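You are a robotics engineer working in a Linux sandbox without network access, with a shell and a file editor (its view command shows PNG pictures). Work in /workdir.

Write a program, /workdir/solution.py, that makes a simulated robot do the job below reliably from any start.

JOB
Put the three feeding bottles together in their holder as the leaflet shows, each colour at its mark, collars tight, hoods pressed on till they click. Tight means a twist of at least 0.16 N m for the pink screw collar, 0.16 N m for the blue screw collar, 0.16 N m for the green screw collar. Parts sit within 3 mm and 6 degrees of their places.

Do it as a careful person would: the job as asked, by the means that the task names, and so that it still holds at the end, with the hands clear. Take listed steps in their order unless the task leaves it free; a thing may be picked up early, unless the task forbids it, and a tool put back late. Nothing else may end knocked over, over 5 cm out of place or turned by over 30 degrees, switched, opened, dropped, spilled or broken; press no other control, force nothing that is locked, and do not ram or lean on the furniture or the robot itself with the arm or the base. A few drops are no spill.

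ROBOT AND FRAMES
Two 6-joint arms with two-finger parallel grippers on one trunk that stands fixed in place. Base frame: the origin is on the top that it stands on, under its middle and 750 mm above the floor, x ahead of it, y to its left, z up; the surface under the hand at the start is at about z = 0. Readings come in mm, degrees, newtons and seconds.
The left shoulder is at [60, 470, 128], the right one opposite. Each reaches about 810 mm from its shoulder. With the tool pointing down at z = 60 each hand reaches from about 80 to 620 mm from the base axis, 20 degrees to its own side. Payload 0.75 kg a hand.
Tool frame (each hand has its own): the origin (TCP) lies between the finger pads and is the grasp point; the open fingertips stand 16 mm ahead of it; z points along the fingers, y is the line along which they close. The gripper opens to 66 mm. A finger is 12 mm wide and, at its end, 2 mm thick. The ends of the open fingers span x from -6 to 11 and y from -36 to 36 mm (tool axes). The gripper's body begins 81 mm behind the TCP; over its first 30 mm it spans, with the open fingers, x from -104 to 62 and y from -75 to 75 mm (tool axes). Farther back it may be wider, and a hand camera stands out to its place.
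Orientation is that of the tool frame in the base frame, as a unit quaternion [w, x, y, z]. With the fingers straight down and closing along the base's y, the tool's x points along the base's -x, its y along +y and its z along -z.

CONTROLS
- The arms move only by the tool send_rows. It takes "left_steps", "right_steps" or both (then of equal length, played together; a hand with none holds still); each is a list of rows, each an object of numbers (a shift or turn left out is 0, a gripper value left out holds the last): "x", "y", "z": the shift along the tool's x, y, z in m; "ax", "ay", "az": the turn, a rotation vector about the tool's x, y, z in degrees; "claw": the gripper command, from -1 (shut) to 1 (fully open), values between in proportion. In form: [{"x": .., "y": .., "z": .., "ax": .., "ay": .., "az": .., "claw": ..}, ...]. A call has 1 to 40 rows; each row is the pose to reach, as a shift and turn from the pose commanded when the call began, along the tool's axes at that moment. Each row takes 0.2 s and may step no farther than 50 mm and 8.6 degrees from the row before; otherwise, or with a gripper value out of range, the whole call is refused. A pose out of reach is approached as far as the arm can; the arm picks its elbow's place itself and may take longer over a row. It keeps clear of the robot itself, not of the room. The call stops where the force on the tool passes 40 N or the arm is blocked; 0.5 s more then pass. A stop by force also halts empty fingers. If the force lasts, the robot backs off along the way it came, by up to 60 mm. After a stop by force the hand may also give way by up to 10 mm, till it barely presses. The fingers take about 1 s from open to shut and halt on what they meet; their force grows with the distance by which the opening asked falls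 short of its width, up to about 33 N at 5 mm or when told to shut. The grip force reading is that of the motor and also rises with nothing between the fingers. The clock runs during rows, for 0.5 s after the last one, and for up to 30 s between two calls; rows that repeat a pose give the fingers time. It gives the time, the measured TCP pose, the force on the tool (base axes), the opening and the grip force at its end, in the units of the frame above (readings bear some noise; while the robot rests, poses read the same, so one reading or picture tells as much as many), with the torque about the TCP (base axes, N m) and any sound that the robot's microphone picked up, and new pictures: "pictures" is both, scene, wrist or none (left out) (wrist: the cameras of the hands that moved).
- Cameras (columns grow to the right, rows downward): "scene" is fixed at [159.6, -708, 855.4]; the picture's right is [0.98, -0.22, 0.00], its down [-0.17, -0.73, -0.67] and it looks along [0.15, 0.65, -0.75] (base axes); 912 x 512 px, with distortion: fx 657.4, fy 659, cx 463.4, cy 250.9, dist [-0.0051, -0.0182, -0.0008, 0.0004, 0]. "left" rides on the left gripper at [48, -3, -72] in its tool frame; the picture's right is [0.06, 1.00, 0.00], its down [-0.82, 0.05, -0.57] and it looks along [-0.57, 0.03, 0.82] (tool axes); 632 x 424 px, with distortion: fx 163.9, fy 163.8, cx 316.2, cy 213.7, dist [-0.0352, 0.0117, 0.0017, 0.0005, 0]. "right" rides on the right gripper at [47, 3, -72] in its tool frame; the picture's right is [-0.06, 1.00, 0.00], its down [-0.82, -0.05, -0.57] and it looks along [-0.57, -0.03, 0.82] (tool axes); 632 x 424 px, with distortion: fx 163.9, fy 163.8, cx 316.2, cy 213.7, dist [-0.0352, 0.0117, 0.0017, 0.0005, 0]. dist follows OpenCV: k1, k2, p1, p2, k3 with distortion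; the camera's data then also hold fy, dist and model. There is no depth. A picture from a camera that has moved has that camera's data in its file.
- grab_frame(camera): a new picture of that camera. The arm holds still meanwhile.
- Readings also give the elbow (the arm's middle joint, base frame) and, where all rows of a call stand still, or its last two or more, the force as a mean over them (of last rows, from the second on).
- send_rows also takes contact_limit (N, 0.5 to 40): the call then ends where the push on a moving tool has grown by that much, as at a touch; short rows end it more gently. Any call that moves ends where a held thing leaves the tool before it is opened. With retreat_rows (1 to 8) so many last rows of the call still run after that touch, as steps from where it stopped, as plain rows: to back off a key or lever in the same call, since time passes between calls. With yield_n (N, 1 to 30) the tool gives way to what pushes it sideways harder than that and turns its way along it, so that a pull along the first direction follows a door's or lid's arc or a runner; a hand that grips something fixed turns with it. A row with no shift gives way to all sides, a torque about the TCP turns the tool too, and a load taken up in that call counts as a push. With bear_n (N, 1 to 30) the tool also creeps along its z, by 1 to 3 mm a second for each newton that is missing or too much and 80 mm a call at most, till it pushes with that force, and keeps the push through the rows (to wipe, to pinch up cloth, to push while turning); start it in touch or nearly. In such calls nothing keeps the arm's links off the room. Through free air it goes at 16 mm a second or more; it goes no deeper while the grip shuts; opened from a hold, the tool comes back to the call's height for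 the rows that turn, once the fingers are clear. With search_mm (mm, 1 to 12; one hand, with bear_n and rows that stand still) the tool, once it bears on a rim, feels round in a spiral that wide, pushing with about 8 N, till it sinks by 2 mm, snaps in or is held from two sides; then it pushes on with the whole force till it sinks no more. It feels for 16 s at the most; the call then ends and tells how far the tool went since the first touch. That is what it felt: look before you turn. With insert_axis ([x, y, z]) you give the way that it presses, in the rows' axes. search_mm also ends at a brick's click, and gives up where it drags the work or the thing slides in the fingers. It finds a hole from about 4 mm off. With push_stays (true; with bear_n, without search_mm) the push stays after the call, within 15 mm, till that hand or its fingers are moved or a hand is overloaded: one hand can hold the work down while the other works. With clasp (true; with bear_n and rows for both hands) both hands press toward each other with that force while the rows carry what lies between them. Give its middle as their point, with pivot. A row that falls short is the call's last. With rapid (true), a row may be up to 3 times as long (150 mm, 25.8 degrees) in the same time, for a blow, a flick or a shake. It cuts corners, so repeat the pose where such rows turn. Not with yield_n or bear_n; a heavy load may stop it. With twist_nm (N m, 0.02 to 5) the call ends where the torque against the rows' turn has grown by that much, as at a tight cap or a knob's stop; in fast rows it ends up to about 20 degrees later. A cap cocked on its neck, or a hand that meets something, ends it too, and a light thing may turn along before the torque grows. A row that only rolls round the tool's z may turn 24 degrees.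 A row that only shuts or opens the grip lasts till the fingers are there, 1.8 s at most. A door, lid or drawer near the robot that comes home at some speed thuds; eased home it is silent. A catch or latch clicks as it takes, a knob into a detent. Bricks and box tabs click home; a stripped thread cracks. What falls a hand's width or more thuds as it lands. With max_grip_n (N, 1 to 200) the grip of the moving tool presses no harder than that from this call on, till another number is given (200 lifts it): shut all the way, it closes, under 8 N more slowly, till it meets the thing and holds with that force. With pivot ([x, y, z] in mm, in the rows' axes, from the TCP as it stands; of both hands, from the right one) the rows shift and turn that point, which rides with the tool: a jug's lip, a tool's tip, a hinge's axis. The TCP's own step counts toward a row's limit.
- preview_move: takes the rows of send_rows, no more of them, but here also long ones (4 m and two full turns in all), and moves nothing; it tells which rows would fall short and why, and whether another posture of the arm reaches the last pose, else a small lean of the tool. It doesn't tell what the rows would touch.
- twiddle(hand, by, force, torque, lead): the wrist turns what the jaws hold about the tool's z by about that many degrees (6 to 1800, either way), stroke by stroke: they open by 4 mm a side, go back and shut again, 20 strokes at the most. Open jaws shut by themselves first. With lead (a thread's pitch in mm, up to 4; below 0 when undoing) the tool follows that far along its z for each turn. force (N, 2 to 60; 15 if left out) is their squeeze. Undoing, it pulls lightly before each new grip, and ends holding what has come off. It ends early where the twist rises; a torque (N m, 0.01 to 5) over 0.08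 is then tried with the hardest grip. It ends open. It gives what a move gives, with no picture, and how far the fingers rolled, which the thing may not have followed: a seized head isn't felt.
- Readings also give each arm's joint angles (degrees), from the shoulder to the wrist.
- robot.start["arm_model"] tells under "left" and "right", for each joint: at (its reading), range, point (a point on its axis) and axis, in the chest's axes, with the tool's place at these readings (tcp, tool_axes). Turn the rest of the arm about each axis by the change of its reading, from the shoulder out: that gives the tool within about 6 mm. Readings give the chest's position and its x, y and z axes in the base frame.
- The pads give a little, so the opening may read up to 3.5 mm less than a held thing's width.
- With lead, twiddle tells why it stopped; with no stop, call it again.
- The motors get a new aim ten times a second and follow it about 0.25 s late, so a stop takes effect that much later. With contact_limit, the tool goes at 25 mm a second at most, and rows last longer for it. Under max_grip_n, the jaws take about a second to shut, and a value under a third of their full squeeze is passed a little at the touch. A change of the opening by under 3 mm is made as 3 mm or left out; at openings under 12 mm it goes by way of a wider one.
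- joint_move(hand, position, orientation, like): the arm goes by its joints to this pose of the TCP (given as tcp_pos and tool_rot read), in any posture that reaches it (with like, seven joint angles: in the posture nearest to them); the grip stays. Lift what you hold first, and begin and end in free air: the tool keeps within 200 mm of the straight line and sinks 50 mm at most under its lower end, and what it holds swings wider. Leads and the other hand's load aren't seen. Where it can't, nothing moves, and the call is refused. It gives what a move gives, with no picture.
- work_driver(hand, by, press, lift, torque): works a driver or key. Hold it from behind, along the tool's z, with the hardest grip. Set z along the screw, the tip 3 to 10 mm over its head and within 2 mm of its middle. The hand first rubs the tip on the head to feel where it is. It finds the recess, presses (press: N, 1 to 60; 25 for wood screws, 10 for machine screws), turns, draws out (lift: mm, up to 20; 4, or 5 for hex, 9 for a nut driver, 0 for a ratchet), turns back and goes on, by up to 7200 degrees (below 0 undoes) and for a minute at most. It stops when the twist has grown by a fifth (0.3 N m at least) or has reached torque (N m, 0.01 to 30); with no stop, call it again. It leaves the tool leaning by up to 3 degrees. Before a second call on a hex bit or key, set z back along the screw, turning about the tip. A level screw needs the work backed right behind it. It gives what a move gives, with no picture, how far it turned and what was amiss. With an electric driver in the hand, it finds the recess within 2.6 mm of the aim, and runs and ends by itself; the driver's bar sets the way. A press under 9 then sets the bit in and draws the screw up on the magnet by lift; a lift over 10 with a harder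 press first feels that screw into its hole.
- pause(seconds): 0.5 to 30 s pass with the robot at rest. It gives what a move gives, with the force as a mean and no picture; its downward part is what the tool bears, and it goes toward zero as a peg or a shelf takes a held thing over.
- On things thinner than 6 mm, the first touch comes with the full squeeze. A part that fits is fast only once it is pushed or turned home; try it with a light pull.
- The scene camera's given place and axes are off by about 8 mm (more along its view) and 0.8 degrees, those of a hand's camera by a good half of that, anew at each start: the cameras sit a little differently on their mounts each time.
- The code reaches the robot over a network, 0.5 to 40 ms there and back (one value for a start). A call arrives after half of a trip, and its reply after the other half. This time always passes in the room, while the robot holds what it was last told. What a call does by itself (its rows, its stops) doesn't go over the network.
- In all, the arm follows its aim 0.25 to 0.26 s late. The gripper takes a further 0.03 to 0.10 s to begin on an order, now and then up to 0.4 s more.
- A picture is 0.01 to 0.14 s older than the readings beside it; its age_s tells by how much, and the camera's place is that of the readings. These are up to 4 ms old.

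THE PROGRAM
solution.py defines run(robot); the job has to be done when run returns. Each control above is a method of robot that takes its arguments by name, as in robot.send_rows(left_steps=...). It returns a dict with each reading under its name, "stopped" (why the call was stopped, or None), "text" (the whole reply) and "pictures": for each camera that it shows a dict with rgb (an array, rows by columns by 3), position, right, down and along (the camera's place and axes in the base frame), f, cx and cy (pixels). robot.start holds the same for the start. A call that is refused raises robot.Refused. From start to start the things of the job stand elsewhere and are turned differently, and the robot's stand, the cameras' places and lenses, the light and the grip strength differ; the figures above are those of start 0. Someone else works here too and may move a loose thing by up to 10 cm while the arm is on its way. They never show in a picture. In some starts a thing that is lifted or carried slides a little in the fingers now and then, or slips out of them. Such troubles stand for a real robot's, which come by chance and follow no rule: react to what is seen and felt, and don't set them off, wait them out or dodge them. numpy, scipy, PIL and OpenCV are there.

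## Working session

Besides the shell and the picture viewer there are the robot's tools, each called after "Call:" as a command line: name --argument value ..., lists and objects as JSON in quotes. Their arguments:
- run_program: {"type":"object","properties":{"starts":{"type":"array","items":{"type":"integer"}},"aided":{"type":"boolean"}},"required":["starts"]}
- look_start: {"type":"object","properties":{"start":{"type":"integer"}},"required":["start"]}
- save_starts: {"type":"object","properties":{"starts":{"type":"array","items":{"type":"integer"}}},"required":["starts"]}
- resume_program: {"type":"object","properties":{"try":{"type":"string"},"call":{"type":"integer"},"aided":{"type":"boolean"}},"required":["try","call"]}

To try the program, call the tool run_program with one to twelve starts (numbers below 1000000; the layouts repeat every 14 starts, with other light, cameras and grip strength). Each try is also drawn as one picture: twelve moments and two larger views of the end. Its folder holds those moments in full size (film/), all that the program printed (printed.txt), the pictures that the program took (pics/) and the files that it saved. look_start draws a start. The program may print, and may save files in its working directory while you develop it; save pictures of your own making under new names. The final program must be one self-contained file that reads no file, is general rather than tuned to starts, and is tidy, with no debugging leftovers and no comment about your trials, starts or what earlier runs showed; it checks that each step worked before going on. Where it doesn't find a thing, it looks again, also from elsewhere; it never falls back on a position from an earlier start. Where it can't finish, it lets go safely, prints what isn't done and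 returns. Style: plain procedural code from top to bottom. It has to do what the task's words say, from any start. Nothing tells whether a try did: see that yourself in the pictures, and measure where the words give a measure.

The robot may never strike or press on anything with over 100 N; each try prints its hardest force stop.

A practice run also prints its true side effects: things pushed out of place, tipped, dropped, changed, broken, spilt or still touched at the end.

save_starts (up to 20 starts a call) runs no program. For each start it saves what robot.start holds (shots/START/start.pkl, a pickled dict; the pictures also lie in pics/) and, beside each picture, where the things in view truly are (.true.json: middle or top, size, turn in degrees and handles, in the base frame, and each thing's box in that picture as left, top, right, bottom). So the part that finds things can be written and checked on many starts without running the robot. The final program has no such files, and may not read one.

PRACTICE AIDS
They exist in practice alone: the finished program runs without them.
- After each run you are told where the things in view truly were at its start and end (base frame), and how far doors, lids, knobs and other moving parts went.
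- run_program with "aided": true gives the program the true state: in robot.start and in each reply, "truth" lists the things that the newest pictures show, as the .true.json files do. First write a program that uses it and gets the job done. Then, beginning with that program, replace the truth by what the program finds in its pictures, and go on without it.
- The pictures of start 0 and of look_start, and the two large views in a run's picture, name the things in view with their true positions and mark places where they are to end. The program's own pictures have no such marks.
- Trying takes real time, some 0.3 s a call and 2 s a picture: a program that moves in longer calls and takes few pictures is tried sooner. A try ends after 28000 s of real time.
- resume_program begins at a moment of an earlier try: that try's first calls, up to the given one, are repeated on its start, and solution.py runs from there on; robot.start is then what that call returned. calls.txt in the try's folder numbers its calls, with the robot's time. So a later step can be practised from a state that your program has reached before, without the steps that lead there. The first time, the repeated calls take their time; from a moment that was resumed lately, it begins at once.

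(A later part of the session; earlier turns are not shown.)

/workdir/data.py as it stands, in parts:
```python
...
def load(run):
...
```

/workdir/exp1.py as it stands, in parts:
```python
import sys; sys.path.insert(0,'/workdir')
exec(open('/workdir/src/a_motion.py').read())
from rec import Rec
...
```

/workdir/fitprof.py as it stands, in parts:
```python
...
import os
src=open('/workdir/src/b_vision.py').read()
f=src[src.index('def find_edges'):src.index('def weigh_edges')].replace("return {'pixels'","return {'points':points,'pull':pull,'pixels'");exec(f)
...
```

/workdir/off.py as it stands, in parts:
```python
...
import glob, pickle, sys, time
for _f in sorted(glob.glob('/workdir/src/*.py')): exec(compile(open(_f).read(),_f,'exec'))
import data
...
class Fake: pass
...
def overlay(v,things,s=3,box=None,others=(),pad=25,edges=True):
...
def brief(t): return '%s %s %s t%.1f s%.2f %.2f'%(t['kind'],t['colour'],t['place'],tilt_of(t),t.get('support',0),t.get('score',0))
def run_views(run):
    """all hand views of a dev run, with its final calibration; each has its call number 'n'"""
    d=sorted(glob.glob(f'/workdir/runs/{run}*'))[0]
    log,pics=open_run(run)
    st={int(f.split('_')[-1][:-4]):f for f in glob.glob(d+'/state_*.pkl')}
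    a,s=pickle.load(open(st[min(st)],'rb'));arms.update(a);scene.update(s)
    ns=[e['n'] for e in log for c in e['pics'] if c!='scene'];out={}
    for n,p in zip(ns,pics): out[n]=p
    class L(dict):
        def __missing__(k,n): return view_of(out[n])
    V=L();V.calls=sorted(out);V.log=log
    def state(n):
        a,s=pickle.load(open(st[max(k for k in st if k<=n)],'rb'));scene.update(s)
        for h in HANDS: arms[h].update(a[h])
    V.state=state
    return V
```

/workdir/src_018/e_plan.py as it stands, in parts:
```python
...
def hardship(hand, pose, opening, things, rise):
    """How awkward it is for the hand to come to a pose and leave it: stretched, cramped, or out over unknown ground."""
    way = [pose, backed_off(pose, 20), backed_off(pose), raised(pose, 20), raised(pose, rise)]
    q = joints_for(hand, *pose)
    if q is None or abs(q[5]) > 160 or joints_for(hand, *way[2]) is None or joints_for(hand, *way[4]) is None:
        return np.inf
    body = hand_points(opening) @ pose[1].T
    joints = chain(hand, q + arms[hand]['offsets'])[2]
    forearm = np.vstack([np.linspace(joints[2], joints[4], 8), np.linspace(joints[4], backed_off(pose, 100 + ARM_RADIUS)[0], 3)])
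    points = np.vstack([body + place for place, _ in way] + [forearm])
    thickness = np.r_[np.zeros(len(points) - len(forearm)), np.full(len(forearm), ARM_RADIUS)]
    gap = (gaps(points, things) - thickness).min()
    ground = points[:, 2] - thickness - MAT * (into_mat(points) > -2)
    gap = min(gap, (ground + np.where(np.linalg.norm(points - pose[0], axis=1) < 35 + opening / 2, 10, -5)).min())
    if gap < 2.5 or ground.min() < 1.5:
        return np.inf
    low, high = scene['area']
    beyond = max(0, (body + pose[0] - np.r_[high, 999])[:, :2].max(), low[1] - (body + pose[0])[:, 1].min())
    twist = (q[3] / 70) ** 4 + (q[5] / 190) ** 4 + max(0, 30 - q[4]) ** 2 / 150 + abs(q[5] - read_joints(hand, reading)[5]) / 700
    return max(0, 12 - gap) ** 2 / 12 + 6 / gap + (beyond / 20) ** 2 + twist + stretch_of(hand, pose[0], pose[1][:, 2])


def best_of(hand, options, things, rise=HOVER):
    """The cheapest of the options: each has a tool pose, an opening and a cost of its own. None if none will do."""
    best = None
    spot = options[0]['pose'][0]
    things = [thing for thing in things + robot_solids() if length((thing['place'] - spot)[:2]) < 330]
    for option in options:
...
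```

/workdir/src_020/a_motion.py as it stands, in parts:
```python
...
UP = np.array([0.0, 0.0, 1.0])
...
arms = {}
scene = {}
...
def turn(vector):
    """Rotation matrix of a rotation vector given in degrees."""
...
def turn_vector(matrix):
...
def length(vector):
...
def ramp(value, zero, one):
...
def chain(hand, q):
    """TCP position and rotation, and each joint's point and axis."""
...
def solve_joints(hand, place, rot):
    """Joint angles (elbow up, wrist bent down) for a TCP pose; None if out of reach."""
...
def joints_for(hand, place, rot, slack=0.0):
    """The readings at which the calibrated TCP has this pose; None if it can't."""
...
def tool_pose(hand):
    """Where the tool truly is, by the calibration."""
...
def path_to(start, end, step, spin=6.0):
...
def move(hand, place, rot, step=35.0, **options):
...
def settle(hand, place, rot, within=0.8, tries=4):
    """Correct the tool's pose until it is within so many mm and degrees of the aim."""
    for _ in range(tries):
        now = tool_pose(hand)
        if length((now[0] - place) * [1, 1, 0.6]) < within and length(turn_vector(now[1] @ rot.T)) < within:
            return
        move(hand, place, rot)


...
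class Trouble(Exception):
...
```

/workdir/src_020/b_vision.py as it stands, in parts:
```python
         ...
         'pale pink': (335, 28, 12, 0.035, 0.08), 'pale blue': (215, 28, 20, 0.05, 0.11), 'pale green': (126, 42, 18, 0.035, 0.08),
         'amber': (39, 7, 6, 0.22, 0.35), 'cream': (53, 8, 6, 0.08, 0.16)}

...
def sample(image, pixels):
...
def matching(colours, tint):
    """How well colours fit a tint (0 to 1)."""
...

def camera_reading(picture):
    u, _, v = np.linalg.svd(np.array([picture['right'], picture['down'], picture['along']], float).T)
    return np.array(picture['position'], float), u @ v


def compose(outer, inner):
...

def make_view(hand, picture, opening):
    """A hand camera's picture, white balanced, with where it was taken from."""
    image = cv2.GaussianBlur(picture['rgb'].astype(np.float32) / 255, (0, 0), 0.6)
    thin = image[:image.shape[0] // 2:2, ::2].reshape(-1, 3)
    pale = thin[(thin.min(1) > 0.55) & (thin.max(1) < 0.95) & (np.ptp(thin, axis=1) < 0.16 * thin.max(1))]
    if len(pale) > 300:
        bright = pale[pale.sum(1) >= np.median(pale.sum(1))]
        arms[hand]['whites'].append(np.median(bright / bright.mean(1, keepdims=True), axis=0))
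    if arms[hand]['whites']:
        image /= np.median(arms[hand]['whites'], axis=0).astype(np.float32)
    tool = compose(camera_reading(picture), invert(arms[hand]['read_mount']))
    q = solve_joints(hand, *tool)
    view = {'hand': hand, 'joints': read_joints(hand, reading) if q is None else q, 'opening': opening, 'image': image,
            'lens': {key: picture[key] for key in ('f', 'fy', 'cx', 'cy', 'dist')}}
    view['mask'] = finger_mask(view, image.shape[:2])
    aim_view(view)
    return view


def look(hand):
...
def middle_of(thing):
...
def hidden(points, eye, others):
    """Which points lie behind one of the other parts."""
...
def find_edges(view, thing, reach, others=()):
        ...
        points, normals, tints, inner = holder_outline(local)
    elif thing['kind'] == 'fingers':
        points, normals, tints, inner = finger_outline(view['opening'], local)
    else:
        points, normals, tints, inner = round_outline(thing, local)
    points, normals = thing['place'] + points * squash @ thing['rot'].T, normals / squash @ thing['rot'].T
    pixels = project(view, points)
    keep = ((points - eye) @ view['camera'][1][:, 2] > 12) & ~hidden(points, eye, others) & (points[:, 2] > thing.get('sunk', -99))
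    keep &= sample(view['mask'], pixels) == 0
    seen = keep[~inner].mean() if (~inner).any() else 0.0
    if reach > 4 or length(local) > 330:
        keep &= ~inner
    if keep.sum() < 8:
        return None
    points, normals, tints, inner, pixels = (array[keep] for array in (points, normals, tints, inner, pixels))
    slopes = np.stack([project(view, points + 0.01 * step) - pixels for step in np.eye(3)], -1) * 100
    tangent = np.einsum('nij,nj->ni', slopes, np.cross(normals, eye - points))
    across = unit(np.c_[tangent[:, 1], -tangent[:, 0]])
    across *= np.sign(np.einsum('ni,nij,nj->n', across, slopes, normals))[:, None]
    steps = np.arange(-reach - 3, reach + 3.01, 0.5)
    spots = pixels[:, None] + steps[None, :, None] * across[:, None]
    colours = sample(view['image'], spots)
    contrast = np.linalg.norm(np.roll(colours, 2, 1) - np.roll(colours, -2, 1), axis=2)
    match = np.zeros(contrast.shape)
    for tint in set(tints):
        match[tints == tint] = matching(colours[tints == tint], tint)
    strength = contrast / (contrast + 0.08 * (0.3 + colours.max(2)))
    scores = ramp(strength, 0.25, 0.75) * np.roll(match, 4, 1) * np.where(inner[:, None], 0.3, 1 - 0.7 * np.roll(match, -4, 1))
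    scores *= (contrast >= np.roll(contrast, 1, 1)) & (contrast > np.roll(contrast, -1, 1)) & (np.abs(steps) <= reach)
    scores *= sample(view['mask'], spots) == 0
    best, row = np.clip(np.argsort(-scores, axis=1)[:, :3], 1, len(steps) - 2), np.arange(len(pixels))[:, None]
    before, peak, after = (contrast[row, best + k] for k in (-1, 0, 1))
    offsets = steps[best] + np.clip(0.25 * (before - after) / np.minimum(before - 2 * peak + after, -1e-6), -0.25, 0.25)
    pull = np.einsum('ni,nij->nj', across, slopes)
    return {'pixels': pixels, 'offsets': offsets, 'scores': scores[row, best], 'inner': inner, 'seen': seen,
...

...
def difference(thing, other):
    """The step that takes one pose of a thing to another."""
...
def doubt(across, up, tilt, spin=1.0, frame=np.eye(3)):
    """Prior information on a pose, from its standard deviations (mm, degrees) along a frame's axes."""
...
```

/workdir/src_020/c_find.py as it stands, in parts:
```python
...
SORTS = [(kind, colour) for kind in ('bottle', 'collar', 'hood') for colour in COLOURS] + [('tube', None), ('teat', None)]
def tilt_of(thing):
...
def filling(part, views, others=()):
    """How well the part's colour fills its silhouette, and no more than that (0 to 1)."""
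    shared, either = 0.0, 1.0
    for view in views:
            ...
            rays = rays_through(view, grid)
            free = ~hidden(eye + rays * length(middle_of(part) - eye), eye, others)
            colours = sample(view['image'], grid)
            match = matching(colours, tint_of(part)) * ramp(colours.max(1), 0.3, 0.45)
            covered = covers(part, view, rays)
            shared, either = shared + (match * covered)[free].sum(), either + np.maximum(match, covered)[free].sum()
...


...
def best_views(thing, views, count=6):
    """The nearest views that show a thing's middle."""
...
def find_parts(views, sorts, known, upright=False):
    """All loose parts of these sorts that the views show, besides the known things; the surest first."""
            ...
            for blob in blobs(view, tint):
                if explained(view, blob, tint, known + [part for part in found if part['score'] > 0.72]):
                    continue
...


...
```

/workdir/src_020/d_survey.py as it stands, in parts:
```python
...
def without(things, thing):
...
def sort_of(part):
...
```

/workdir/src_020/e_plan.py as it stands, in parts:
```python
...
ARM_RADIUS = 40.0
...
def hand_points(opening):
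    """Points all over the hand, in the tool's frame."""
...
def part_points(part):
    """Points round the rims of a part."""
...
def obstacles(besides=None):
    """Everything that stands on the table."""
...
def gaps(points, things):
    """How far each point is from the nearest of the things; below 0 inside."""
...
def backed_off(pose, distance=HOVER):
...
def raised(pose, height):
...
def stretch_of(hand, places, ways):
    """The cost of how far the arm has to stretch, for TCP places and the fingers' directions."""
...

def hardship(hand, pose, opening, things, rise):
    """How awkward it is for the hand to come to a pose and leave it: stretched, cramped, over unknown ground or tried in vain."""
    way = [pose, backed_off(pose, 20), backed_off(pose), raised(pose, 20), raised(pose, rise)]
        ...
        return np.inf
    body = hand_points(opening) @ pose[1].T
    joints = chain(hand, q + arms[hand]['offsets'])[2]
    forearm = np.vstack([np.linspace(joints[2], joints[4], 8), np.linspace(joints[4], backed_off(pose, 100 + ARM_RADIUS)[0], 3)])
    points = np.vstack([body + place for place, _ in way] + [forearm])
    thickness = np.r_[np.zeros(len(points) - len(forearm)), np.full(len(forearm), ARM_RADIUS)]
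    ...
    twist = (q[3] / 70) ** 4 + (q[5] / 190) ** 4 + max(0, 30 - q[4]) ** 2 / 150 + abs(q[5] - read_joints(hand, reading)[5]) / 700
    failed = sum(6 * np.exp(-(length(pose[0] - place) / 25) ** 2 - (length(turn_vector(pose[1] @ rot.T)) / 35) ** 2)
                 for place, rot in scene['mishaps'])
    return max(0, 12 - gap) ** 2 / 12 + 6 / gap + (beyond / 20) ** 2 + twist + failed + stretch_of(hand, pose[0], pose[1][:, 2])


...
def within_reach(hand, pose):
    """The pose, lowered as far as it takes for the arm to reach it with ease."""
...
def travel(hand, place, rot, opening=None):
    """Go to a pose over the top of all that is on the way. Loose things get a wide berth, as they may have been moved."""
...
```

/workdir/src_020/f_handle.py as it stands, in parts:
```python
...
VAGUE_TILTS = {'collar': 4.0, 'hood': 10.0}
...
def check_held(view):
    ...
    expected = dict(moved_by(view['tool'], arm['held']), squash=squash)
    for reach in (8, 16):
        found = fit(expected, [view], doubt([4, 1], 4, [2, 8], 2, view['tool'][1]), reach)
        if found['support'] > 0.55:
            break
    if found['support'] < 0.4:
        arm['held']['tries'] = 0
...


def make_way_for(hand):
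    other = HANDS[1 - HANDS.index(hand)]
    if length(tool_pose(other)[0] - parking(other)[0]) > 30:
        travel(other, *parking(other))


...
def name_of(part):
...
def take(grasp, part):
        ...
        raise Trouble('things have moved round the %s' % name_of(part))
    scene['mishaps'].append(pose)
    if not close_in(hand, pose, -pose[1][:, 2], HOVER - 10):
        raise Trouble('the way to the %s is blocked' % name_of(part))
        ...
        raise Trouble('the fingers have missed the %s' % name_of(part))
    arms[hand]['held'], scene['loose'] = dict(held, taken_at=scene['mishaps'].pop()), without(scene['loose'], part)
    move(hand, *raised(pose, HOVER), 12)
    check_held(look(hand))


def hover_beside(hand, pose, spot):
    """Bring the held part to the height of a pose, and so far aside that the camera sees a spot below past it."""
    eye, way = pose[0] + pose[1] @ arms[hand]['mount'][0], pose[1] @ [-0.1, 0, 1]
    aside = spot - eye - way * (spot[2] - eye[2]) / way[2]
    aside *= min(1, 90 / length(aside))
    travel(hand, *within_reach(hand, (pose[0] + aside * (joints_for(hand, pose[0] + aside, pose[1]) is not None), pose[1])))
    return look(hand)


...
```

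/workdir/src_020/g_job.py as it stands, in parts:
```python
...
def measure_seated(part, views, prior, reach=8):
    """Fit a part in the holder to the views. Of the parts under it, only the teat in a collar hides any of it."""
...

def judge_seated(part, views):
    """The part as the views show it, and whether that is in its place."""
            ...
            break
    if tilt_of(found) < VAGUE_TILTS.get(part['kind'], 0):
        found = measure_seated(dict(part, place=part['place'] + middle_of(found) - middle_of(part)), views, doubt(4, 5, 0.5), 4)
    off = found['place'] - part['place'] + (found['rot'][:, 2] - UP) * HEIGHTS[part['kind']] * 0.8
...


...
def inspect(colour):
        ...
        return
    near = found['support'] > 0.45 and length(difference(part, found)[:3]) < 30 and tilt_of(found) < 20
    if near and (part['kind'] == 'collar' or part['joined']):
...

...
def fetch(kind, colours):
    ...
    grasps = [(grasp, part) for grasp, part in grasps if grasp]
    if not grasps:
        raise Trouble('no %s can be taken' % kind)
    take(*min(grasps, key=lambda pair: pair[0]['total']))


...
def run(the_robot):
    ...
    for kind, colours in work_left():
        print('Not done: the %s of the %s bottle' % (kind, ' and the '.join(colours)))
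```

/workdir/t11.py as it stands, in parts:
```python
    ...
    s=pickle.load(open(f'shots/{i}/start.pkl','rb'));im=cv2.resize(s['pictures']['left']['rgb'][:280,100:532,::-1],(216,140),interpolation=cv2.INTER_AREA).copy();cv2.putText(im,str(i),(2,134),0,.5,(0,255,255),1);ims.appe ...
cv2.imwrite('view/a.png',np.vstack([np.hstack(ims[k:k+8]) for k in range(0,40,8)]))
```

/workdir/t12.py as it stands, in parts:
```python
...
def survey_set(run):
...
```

```bash
cd /workdir; python3 - <<'EOF'
import re
p='src/b_vision.py';s=open(p).read()
old=s[s.index("def make_view"):s.index("    tool = compose(camera_reading(picture), invert")]
new='''def true_colours(hand, rgb):
    """A picture, white balanced, with the colour put back that its brightest spots have lost."""
    image = cv2.GaussianBlur(rgb.astype(np.float32) / 255, (0, 0), 0.6)
    thin = image[:image.shape[0] // 2:2, ::2].reshape(-1, 3)
    pale = thin[(thin.min(1) > 0.55) & (thin.max(1) < 0.95) & (np.ptp(thin, axis=1) < 0.16 * thin.max(1))]
    if len(pale) > 300:
        bright = pale[pale.sum(1) >= np.median(pale.sum(1))]
        arms[hand]['whites'].append(np.median(bright / bright.mean(1, keepdims=True), axis=0))
    balanced = image / np.median(arms[hand]['whites'] or [np.ones(3)], axis=0)
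    value, faded = balanced.max(2, keepdims=True), ramp(image.max(2, keepdims=True), 0.88, 1.0)
    return (value - (value - balanced) * ramp(image, 0.995, 0.965) * (1 + 0.7 * faded)).astype(np.float32)


def make_view(hand, picture, opening):
    """A hand camera's picture with where it was taken from."""
    image = true_colours(hand, picture['rgb'])
'''
s=s.replace(old,new).replace("'cream': (53, 8, 6, 0.08, 0.16)","'cream': (55, 10, 6, 0.08, 0.16)")
open(p,'w').write(s)
p='src/c_find.py';s=open(p).read()
s=s.replace("[part for part in found if part['score'] > 0.72]","[part for part in found if part['score'] > 0.72 and tilt_of(part) < 150]")
open(p,'w').write(s)
EOF
sed -i "s#'/workdir/src/\*.py'#__import__('os').environ.get('SRC','/workdir/src')+'/*.py'#" off.py
cat > t13.py <<'EOF'
__name__='x'
exec(open("t12.py").read())
cv2.setNumThreads(1)
for run in sys.argv[1:]:
    vs,parts=survey_set(run);t0=time.time()
    found=find_parts(vs,SORTS,[scene['holder']]);txt=[];used=set();sc={}
    for p in parts:
        m=[(k,f) for k,f in enumerate(found) if sort_of(f)==sort_of(p) and length(middle_of(f)-middle_of(p))<15]
        if not m: txt.append('MISS %s t%d'%(name_of(p),p['tilt']));continue
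        k,f=m[0];used.add(k);sc.setdefault(p['kind'],[]).append(f['score'])
        if abs(tilt_of(f)-p['tilt'])>8: txt.append('TILT %s %d/%d %.2f'%(name_of(p),tilt_of(f),p['tilt'],f['score']))
    fp=sorted([f for k,f in enumerate(found) if k not in used],key=lambda f:-f['score'])[:2]
    print(run[-8:],' '.join('%s %d'%(k[:4],100*min(sc.get(k,[0]))) for k in SEATS),txt,'FP',['%s %d,%d %.2f'%(name_of(f),*f['place'][:2],f['score']) for f in fp if f['score']>.55],'%.0fs'%(time.time()-t0),flush=True)
EOF
R="023_start111 023_start117 023_start120 023_start128 023_start105 023_start102 023_start122 023_start107 023_start136 020_start13"
(SRC=/workdir/src_020 python3 t13.py $R > o1.txt 2>&1 &  python3 t13.py $R > o2.txt 2>&1; wait); cat o1.txt; echo; cat o2.txt
```

```text
start111 bott 69 tube 0 teat 64 coll 69 hood 70 ['MISS tube t0', 'MISS tube t0', 'MISS tube t0'] FP [] 50s
start117 bott 72 tube 51 teat 68 coll 72 hood 78 [] FP [] 34s
start120 bott 67 tube 56 teat 68 coll 77 hood 83 ['MISS tube t0', 'TILT teat 3/17 0.68', 'MISS tube t0'] FP [] 33s
start128 bott 70 tube 68 teat 66 coll 60 hood 64 ['TILT teat 5/18 0.67'] FP [] 48s
start105 bott 58 tube 49 teat 71 coll 81 hood 85 ['MISS tube t0'] FP [] 51s
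start102 bott 66 tube 0 teat 62 coll 78 hood 88 ['MISS tube t0', 'MISS tube t0', 'TILT teat 4/24 0.63', 'MISS tube t0'] FP [] 40s
start122 bott 74 tube 60 teat 72 coll 71 hood 78 [] FP [] 31s
start107 bott 74 tube 79 teat 74 coll 78 hood 88 [] FP [] 21s
start136 bott 74 tube 77 teat 84 coll 79 hood 86 [] FP ['teat 467,362 0.59'] 27s
Traceback (most recent call last):
  File "/workdir/t13.py", line 5, in <module>
    vs,parts=survey_set(run);t0=time.time()
             ~~~~~~~~~~^^^^^
  File "<string>", line 12, in survey_set
TypeError: 'NoneType' object is not subscriptable

start111 bott 72 tube 49 teat 77 coll 82 hood 84 [] FP ['teat 520,-82 0.56'] 38s
start117 bott 72 tube 76 teat 79 coll 79 hood 88 [] FP [] 28s
start120 bott 68 tube 48 teat 73 coll 81 hood 88 [] FP [] 23s
start128 bott 71 tube 79 teat 70 coll 69 hood 75 ['TILT teat 4/18 0.70'] FP [] 31s
start105 bott 58 tube 67 teat 78 coll 81 hood 88 [] FP [] 37s
start102 bott 66 tube 75 teat 67 coll 78 hood 88 [] FP [] 48s
start122 bott 75 tube 74 teat 76 coll 74 hood 85 [] FP [] 38s
start107 bott 74 tube 79 teat 74 coll 78 hood 89 [] FP [] 28s
start136 bott 74 tube 83 teat 84 coll 81 hood 90 [] FP ['teat 467,363 0.59'] 28s
Traceback (most recent call last):
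  File "/workdir/t13.py", line 5, in <module>
    vs,parts=survey_set(run);t0=time.time()
             ~~~~~~~~~~^^^^^
  File "<string>", line 12, in survey_set
TypeError: 'NoneType' object is not subscriptable
```

```bash
cd /workdir; python3 - <<'EOF'
s=open('off.py').read()
s=s.replace("a,s=pickle.load(open(st[min(st)],'rb'));arms.update(a)","a,s=pickle.load(open(st[min(k for k in st if k>0)],'rb'));arms.update(a)")
open('off.py','w').write(s)
EOF
cat > t14.py <<'EOF'
__name__='x'
exec(open("t12.py").read())
rows=[]
for run in ('023_start111','023_start120'):
    vs,parts=survey_set(run)
    for p in [p for p in parts if p['kind']=='tube'][:2]:
        b=best_views(p,vs);f=fit(p,b,doubt(6,2,2),8,without(parts,p));print(run,brief(f),'fill %.2f'%filling(f,b))
        r=[]
        for v in b[:4]:
            v2=dict(v,rgb=(np.clip(v['image'],0,1)*255).astype(np.uint8));r.append(cv2.resize(overlay(v2,[f],5,'auto',others=without(parts,p)),(200,200)))
            v2=dict(v,rgb=np.repeat((matching(v['image'],'cream')*255).astype(np.uint8)[...,None],3,2));r.append(cv2.resize(overlay(v2,[f],5,'auto',others=without(parts,p)),(200,200)))
        rows.append(np.hstack(r))
cv2.imwrite('view/a.png',np.vstack(rows))
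EOF
python3 t14.py
```

```text
023_start111 tube None [291.72 341.98   8.4 ] t0.0 s0.47 0.00 fill 0.51
023_start111 tube None [229.23 340.65   8.92] t0.8 s0.54 0.00 fill 0.61
023_start120 tube None [259.41 515.25   8.3 ] t0.8 s0.69 0.00 fill 0.76
023_start120 tube None [237.94 445.39   8.22] t1.0 s0.45 0.00 fill 0.64
```

View /workdir/view/a.png

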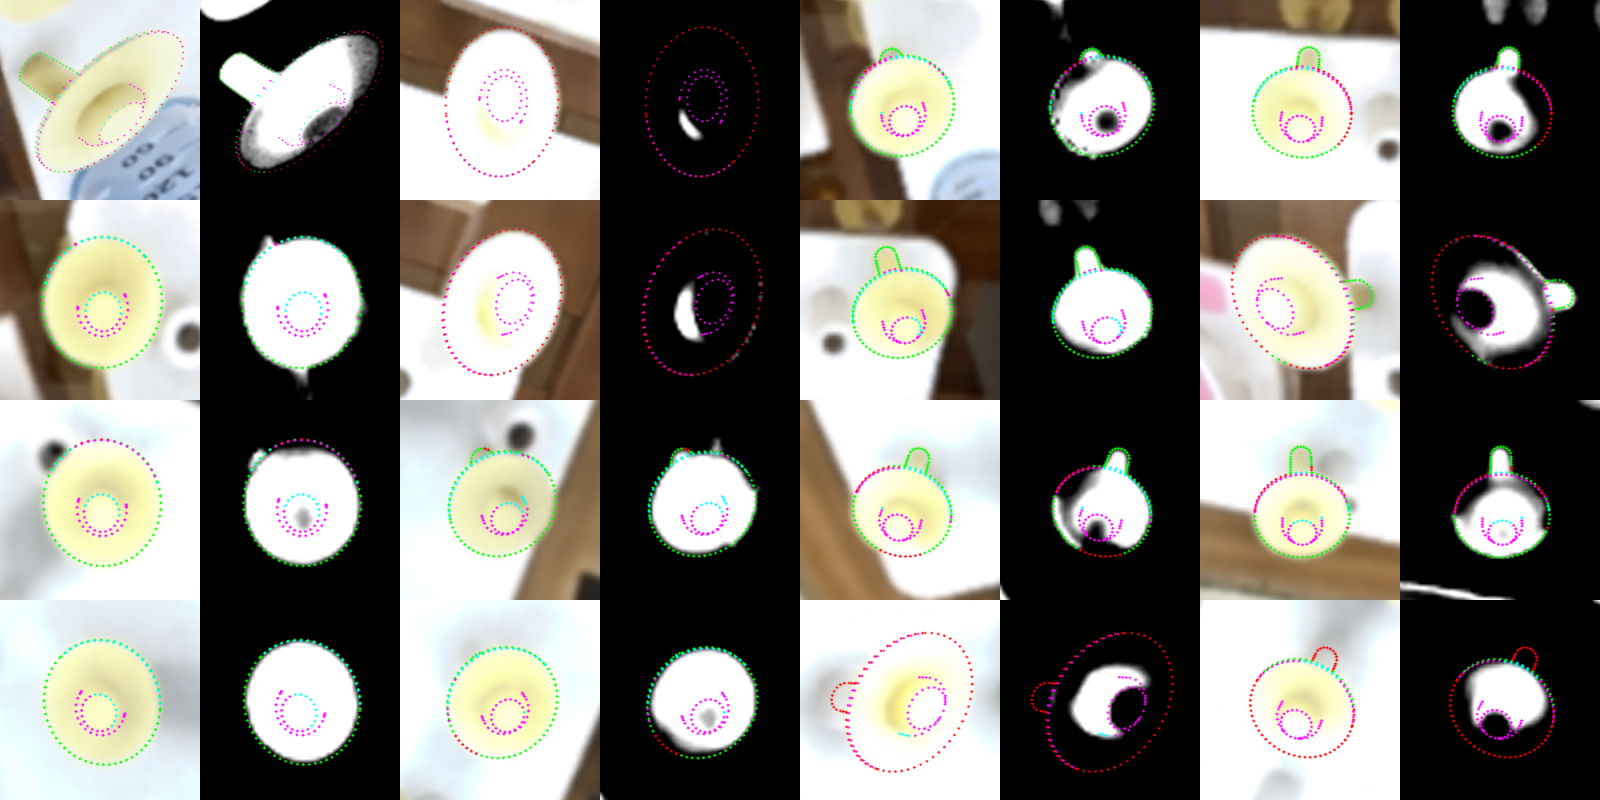

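```bash
cd /workdir; python3 - <<'EOF'
def edit(p,*pairs):
    s=open(p).read()
    for a,b in pairs:
        assert s.count(a)==1,(p,a,s.count(a))
        s=s.replace(a,b)
    open(p,'w').write(s)
edit('src/b_vision.py',
("def camera_reading(picture):",'''def burnt_out(colours, thing):
    """How far colours are so bright that the thing could be there unseen (0 to 1). That befalls only the pale vent tubes."""
    return ramp(colours.min(-1), 0.93, 0.97) * (thing['kind'] == 'tube')


def camera_reading(picture):'''),
("""    keep &= sample(view['mask'], pixels) == 0
    seen =""","""    keep &= sample(view['mask'], pixels) == 0
    keep &= burnt_out(sample(view['image'], pixels + 2.0 * np.array([[[1, 1]], [[1, -1]], [[-1, 1]], [[-1, -1]]])), thing).min(0) < 0.5
    seen ="""),
("""    scores = ramp(strength, 0.25, 0.75) * np.roll(match, 4, 1) * np.where(inner[:, None], 0.3, 1 - 0.7 * np.roll(match, -4, 1))
""","""    inside, outside = np.roll(np.maximum(match, 0.7 * burnt_out(colours, thing)), 4, 1), np.roll(match, -4, 1)
    scores = ramp(strength, 0.25, 0.75) * inside * np.where(inner[:, None], 0.3, 1 - 0.7 * outside)
"""))
edit('src/c_find.py',
("""            free = ~hidden(eye + rays * length(middle_of(part) - eye), eye, others)
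            colours = sample(view['image'], grid)
""","""            colours = sample(view['image'], grid)
            free = ~hidden(eye + rays * length(middle_of(part) - eye), eye, others) & (burnt_out(colours, part) < 0.5)
"""))
edit('src/a_motion.py',
('''    for _ in range(tries):
        now = tool_pose(hand)
        if length((now[0] - place) * [1, 1, 0.6]) < within and length(turn_vector(now[1] @ rot.T)) < within:
            return
        move(hand, place, rot)
''','''    earlier = np.inf
    for _ in range(tries):
        now = tool_pose(hand)
        error = length((now[0] - place) * [1, 1, 0.6])
        if error < within and length(turn_vector(now[1] @ rot.T)) < within:
            return
        if error > max(5, 0.7 * earlier):
            raise Trouble('the %s hand is held up on its way' % hand)
        earlier = error
        move(hand, place, rot)
'''))
edit('src/e_plan.py',
('''def hardship(hand, pose, opening, things, rise):''','''def forearm_points(hand, pose):
    """Points along the middle of the forearm and the wrist."""
    joints = chain(hand, solve_joints(hand, *pose))[2]
    return np.vstack([np.linspace(joints[2], joints[4], 8), np.linspace(joints[4], backed_off(pose, 100 + ARM_RADIUS)[0], 3)])


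def room_along(hand, poses):
    """The least gap that the arm and the part in its hand leave to the things on the table, over these poses."""
    held, things = arms[hand]['held'], obstacles()
    if any(joints_for(hand, *pose) is None for pose in poses):
        return -np.inf
    body = np.vstack([hand_points(held['width']), part_points(held)])
    forearm = np.vstack([forearm_points(hand, pose) for pose in poses])
    return min(gaps(np.vstack([place + body @ rot.T for place, rot in poses]), things).min(), gaps(forearm, things).min() - ARM_RADIUS)


def hardship(hand, pose, opening, things, rise):'''),
('''    body = hand_points(opening) @ pose[1].T
    joints = chain(hand, q + arms[hand]['offsets'])[2]
    forearm = np.vstack([np.linspace(joints[2], joints[4], 8), np.linspace(joints[4], backed_off(pose, 100 + ARM_RADIUS)[0], 3)])
''','''    body, forearm = hand_points(opening) @ pose[1].T, forearm_points(hand, pose)
'''))
edit('src/f_handle.py',
('''    """Bring the held part to the height of a pose, and so far aside that the camera sees a spot below past it."""
''','''    """Bring the held part over a pose. On the way, look at a spot below from so far aside that the camera sees it past the part."""
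'''),
('''    travel(hand, *within_reach(hand, (pose[0] + aside * (joints_for(hand, pose[0] + aside, pose[1]) is not None), pose[1])))
    return look(hand)
''','''    choices = sorted(itertools.product((1, 0.75, 0.5, 0.25), range(0, 121, 20)), key=lambda choice: choice[1] - 240 * choice[0])
    ways = (path_to((pose[0] + share * aside + lift * UP, pose[1]), raised(pose, lift), 15, 6, 0) for share, lift in choices)
    way = next((way for way in ways if room_along(hand, way) > 12), [within_reach(hand, pose)])
    travel(hand, *way[0])
    view = look(hand)
    move(hand, *way[-1])
    return view
'''),
('''    make_way_for(hand)
    travel(hand, *backed_off(grasp['pose']), grasp['opening'])
''','''    make_way_for(hand)
    scene['mishaps'].append(grasp['pose'])
    travel(hand, *backed_off(grasp['pose']), grasp['opening'])
'''),
('''    scene['mishaps'].append(pose)
    if not close_in''','''    if not close_in'''),
('''    arms[hand]['held'], scene['loose'] = dict(held, taken_at=scene['mishaps'].pop()), without(scene['loose'], part)
''','''    scene.update(loose=without(scene['loose'], part), mishaps=scene['mishaps'][:-1])
    arms[hand]['held'] = dict(held, taken_at=pose)
'''))
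edit('src/f_handle.py',
('''    ways = (path_to((pose[0] + share * aside + lift * UP, pose[1]), raised(pose, lift), 15, 6, 0) for share, lift in choices)
''','''    ways = ([(pose[0] + k * aside + lift * UP, pose[1]) for k in np.linspace(share, 0, 7)] for share, lift in choices)
'''))
EOF
R1="023_start111 023_start120 023_start105 020_start13 020_start11"; R2="023_start130 023_start123 023_start127 020_start4 020_start1"
(python3 t13.py $R1 > o1.txt 2>&1 &  python3 t13.py $R2 > o2.txt 2>&1; wait); cat o1.txt o2.txt
```

```text
start111 bott 72 tube 62 teat 77 coll 82 hood 84 [] FP ['teat 520,-82 0.56'] 50s
start120 bott 68 tube 63 teat 73 coll 81 hood 88 [] FP [] 43s
start105 bott 58 tube 78 teat 78 coll 81 hood 88 [] FP [] 32s
_start13 bott 77 tube 70 teat 76 coll 75 hood 89 [] FP ['teat 573,305 0.57'] 37s
_start11 bott 64 tube 72 teat 73 coll 76 hood 88 [] FP [] 37s
start130 bott 69 tube 85 teat 71 coll 75 hood 88 [] FP [] 39s
start123 bott 67 tube 71 teat 70 coll 74 hood 87 [] FP [] 52s
start127 bott 67 tube 72 teat 78 coll 78 hood 83 [] FP ['teat 500,368 0.56'] 39s
0_start4 bott 66 tube 77 teat 73 coll 80 hood 89 [] FP [] 43s
0_start1 bott 64 tube 79 teat 76 coll 79 hood 88 [] FP [] 39s
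```

```bash
cd /workdir; cat > ed.py <<'EOF'
def edit(p,*pairs):
    p='/workdir/'+p;s=open(p).read()
    for a,b in pairs:
        assert s.count(a)==1,(p,a,s.count(a))
        s=s.replace(a,b)
    open(p,'w').write(s)
EOF
python3 - <<'EOF'
from ed import edit
edit('src/e_plan.py',
('''stretched, cramped, over unknown ground or tried in vain."""''','''stretched, twisted, cramped or over unknown ground."""'''),
('''    failed = sum(6 * np.exp(-(length(pose[0] - place) / 25) ** 2 - (length(turn_vector(pose[1] @ rot.T)) / 35) ** 2)
                 for place, rot in scene['mishaps'])
    return max(0, 12 - gap) ** 2 / 12 + 6 / gap + (beyond / 20) ** 2 + twist + failed + stretch_of(hand, pose[0], pose[1][:, 2])
''','''    return max(0, 12 - gap) ** 2 / 12 + 6 / gap + (beyond / 20) ** 2 + twist + stretch_of(hand, pose[0], pose[1][:, 2])


def tried_in_vain(pose):
    """The cost of a pose for being like those at which a grasp has failed."""
    return sum(6 * np.exp(-(length(pose[0] - place) / 25) ** 2 - (length(turn_vector(pose[1] @ rot.T)) / 35) ** 2)
               for place, rot in scene['mishaps'])
'''),
('''things, rise)
        if option['cost'] + awkward''','''things, rise) + tried_in_vain(option['pose'])
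        if option['cost'] + awkward'''))
edit('src/f_handle.py',
('''    eye, way = pose[0] + pose[1] @ arms[hand]['mount'][0], pose[1] @ [-0.1, 0, 1]
    aside = spot - eye - way * (spot[2] - eye[2]) / way[2]
''','''    sights = part_points(arms[hand]['held']) - arms[hand]['mount'][0]
    eye, past = pose[0] + pose[1] @ arms[hand]['mount'][0], pose[1] @ [(sights[:, 0] / sights[:, 2]).max() + 0.18, 0, 1]
    aside = spot - eye - past * (spot[2] - eye[2]) / min(past[2], -0.2)
    aside[2] = 0
'''))
edit('src/g_job.py',
('''    for reach in (8, 16):
        found = measure_seated(part, views, doubt(4, 5, 6), reach)
        if found['support'] > 0.55:
            break
    if tilt_of(found) < VAGUE''','''    found = measure_seated(part, views, doubt(4, 5, 6))
    if found['support'] < 0.55:
        guesses = [part] + [leaning(part, lean, heading) for lean in (7, 14) for heading in range(0, 360, 420 // lean)]
        found = max([found] + [measure_seated(guess, views, doubt(4, 5, 6), 16) for guess in guesses],
                    key=lambda each: each['support'] - tilt_of(each) / 150)
    if tilt_of(found) < VAGUE'''),
('''    if tilt_of(found) < VAGUE_TILTS.get(part['kind'], 0):
        found = measure''','''    if tilt_of(found) < VAGUE_TILTS.get(part['kind'], 0) and length(difference(part, found)[:2]) < 8:
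        found = measure'''),
('''def judge_seated(part, views):''','''def leaning(part, lean, heading):
    """A seated part as it would stand if its bottle leaned in the pocket."""
    rot, pivot = turn(turn([0, 0, heading]) @ [0, lean, 0]), np.r_[part['place'][:2], POCKET_TOP / 2]
    return dict(part, place=pivot + rot @ (part['place'] - pivot), rot=rot)


def judge_seated(part, views):'''),
('''length(difference(part, found)[:3]) < 30 and tilt_of(found) < 20''','''length(difference(part, found)[:3]) < 50 and tilt_of(found) < 25'''),
('''    if not grasps:
        raise Trouble('no %s can be taken' % kind)
''','''    if not grasps:
        scene.update(loose=without(scene['loose'], parts[0]), missed_at=parts[0]['place'])
        raise Trouble('the %s cannot be taken as it seems to lie' % name_of(parts[0]))
'''),
('''print('Not done: the %s of the %s bottle' % (kind, ' and the '.join(colours)))''','''print('Not done: fitting the %s for %s' % (kind, ', '.join(colours)))'''))
EOF
cat > t15.py <<'EOF'
exec(open("off.py").read())
import re
for run in ('020_start1','020_start4'):
    V=run_views(run)
    L=[l for l in open(f'runs/{run}/trace.txt') if 'does not sit' in l]
    n=int(L[0][1:].split()[0]);V.state(n-1);ns=[k for k in V.calls if k<=n][-2:];vs=[V[k] for k in ns]
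    part=scene['stacks']['green'][-1];t0=time.time();f,ok=judge_seated(part,vs)
    tr=[t for t in V.log[ns[-1]]['truth'] if t['name']=='green teat hood']
    print(run,n,brief(f),difference(part,f),ok,time.time()-t0,[(t['centre'],t['tilt']) for t in tr])
EOF
python3 t15.py; echo "exec(open('/workdir/dev.py').read())" > solution.py
```

```text
020_start1 803 hood green [268.62  84.29 132.63] t14.6 s0.81 0.00 [ 20.75 -22.25   1.94  12.6    7.46   0.  ] False 1.2055001258850098 [([277.0, 75.0, 154.0], 14)]
020_start4 739 hood green [251.96 111.77 104.14] t25.6 s0.30 0.00 [ 33.59  16.88 -27.95  15.56  20.29   0.  ] False 1.163400650024414 [([363.0, 98.0, 24.0], 108)]
```

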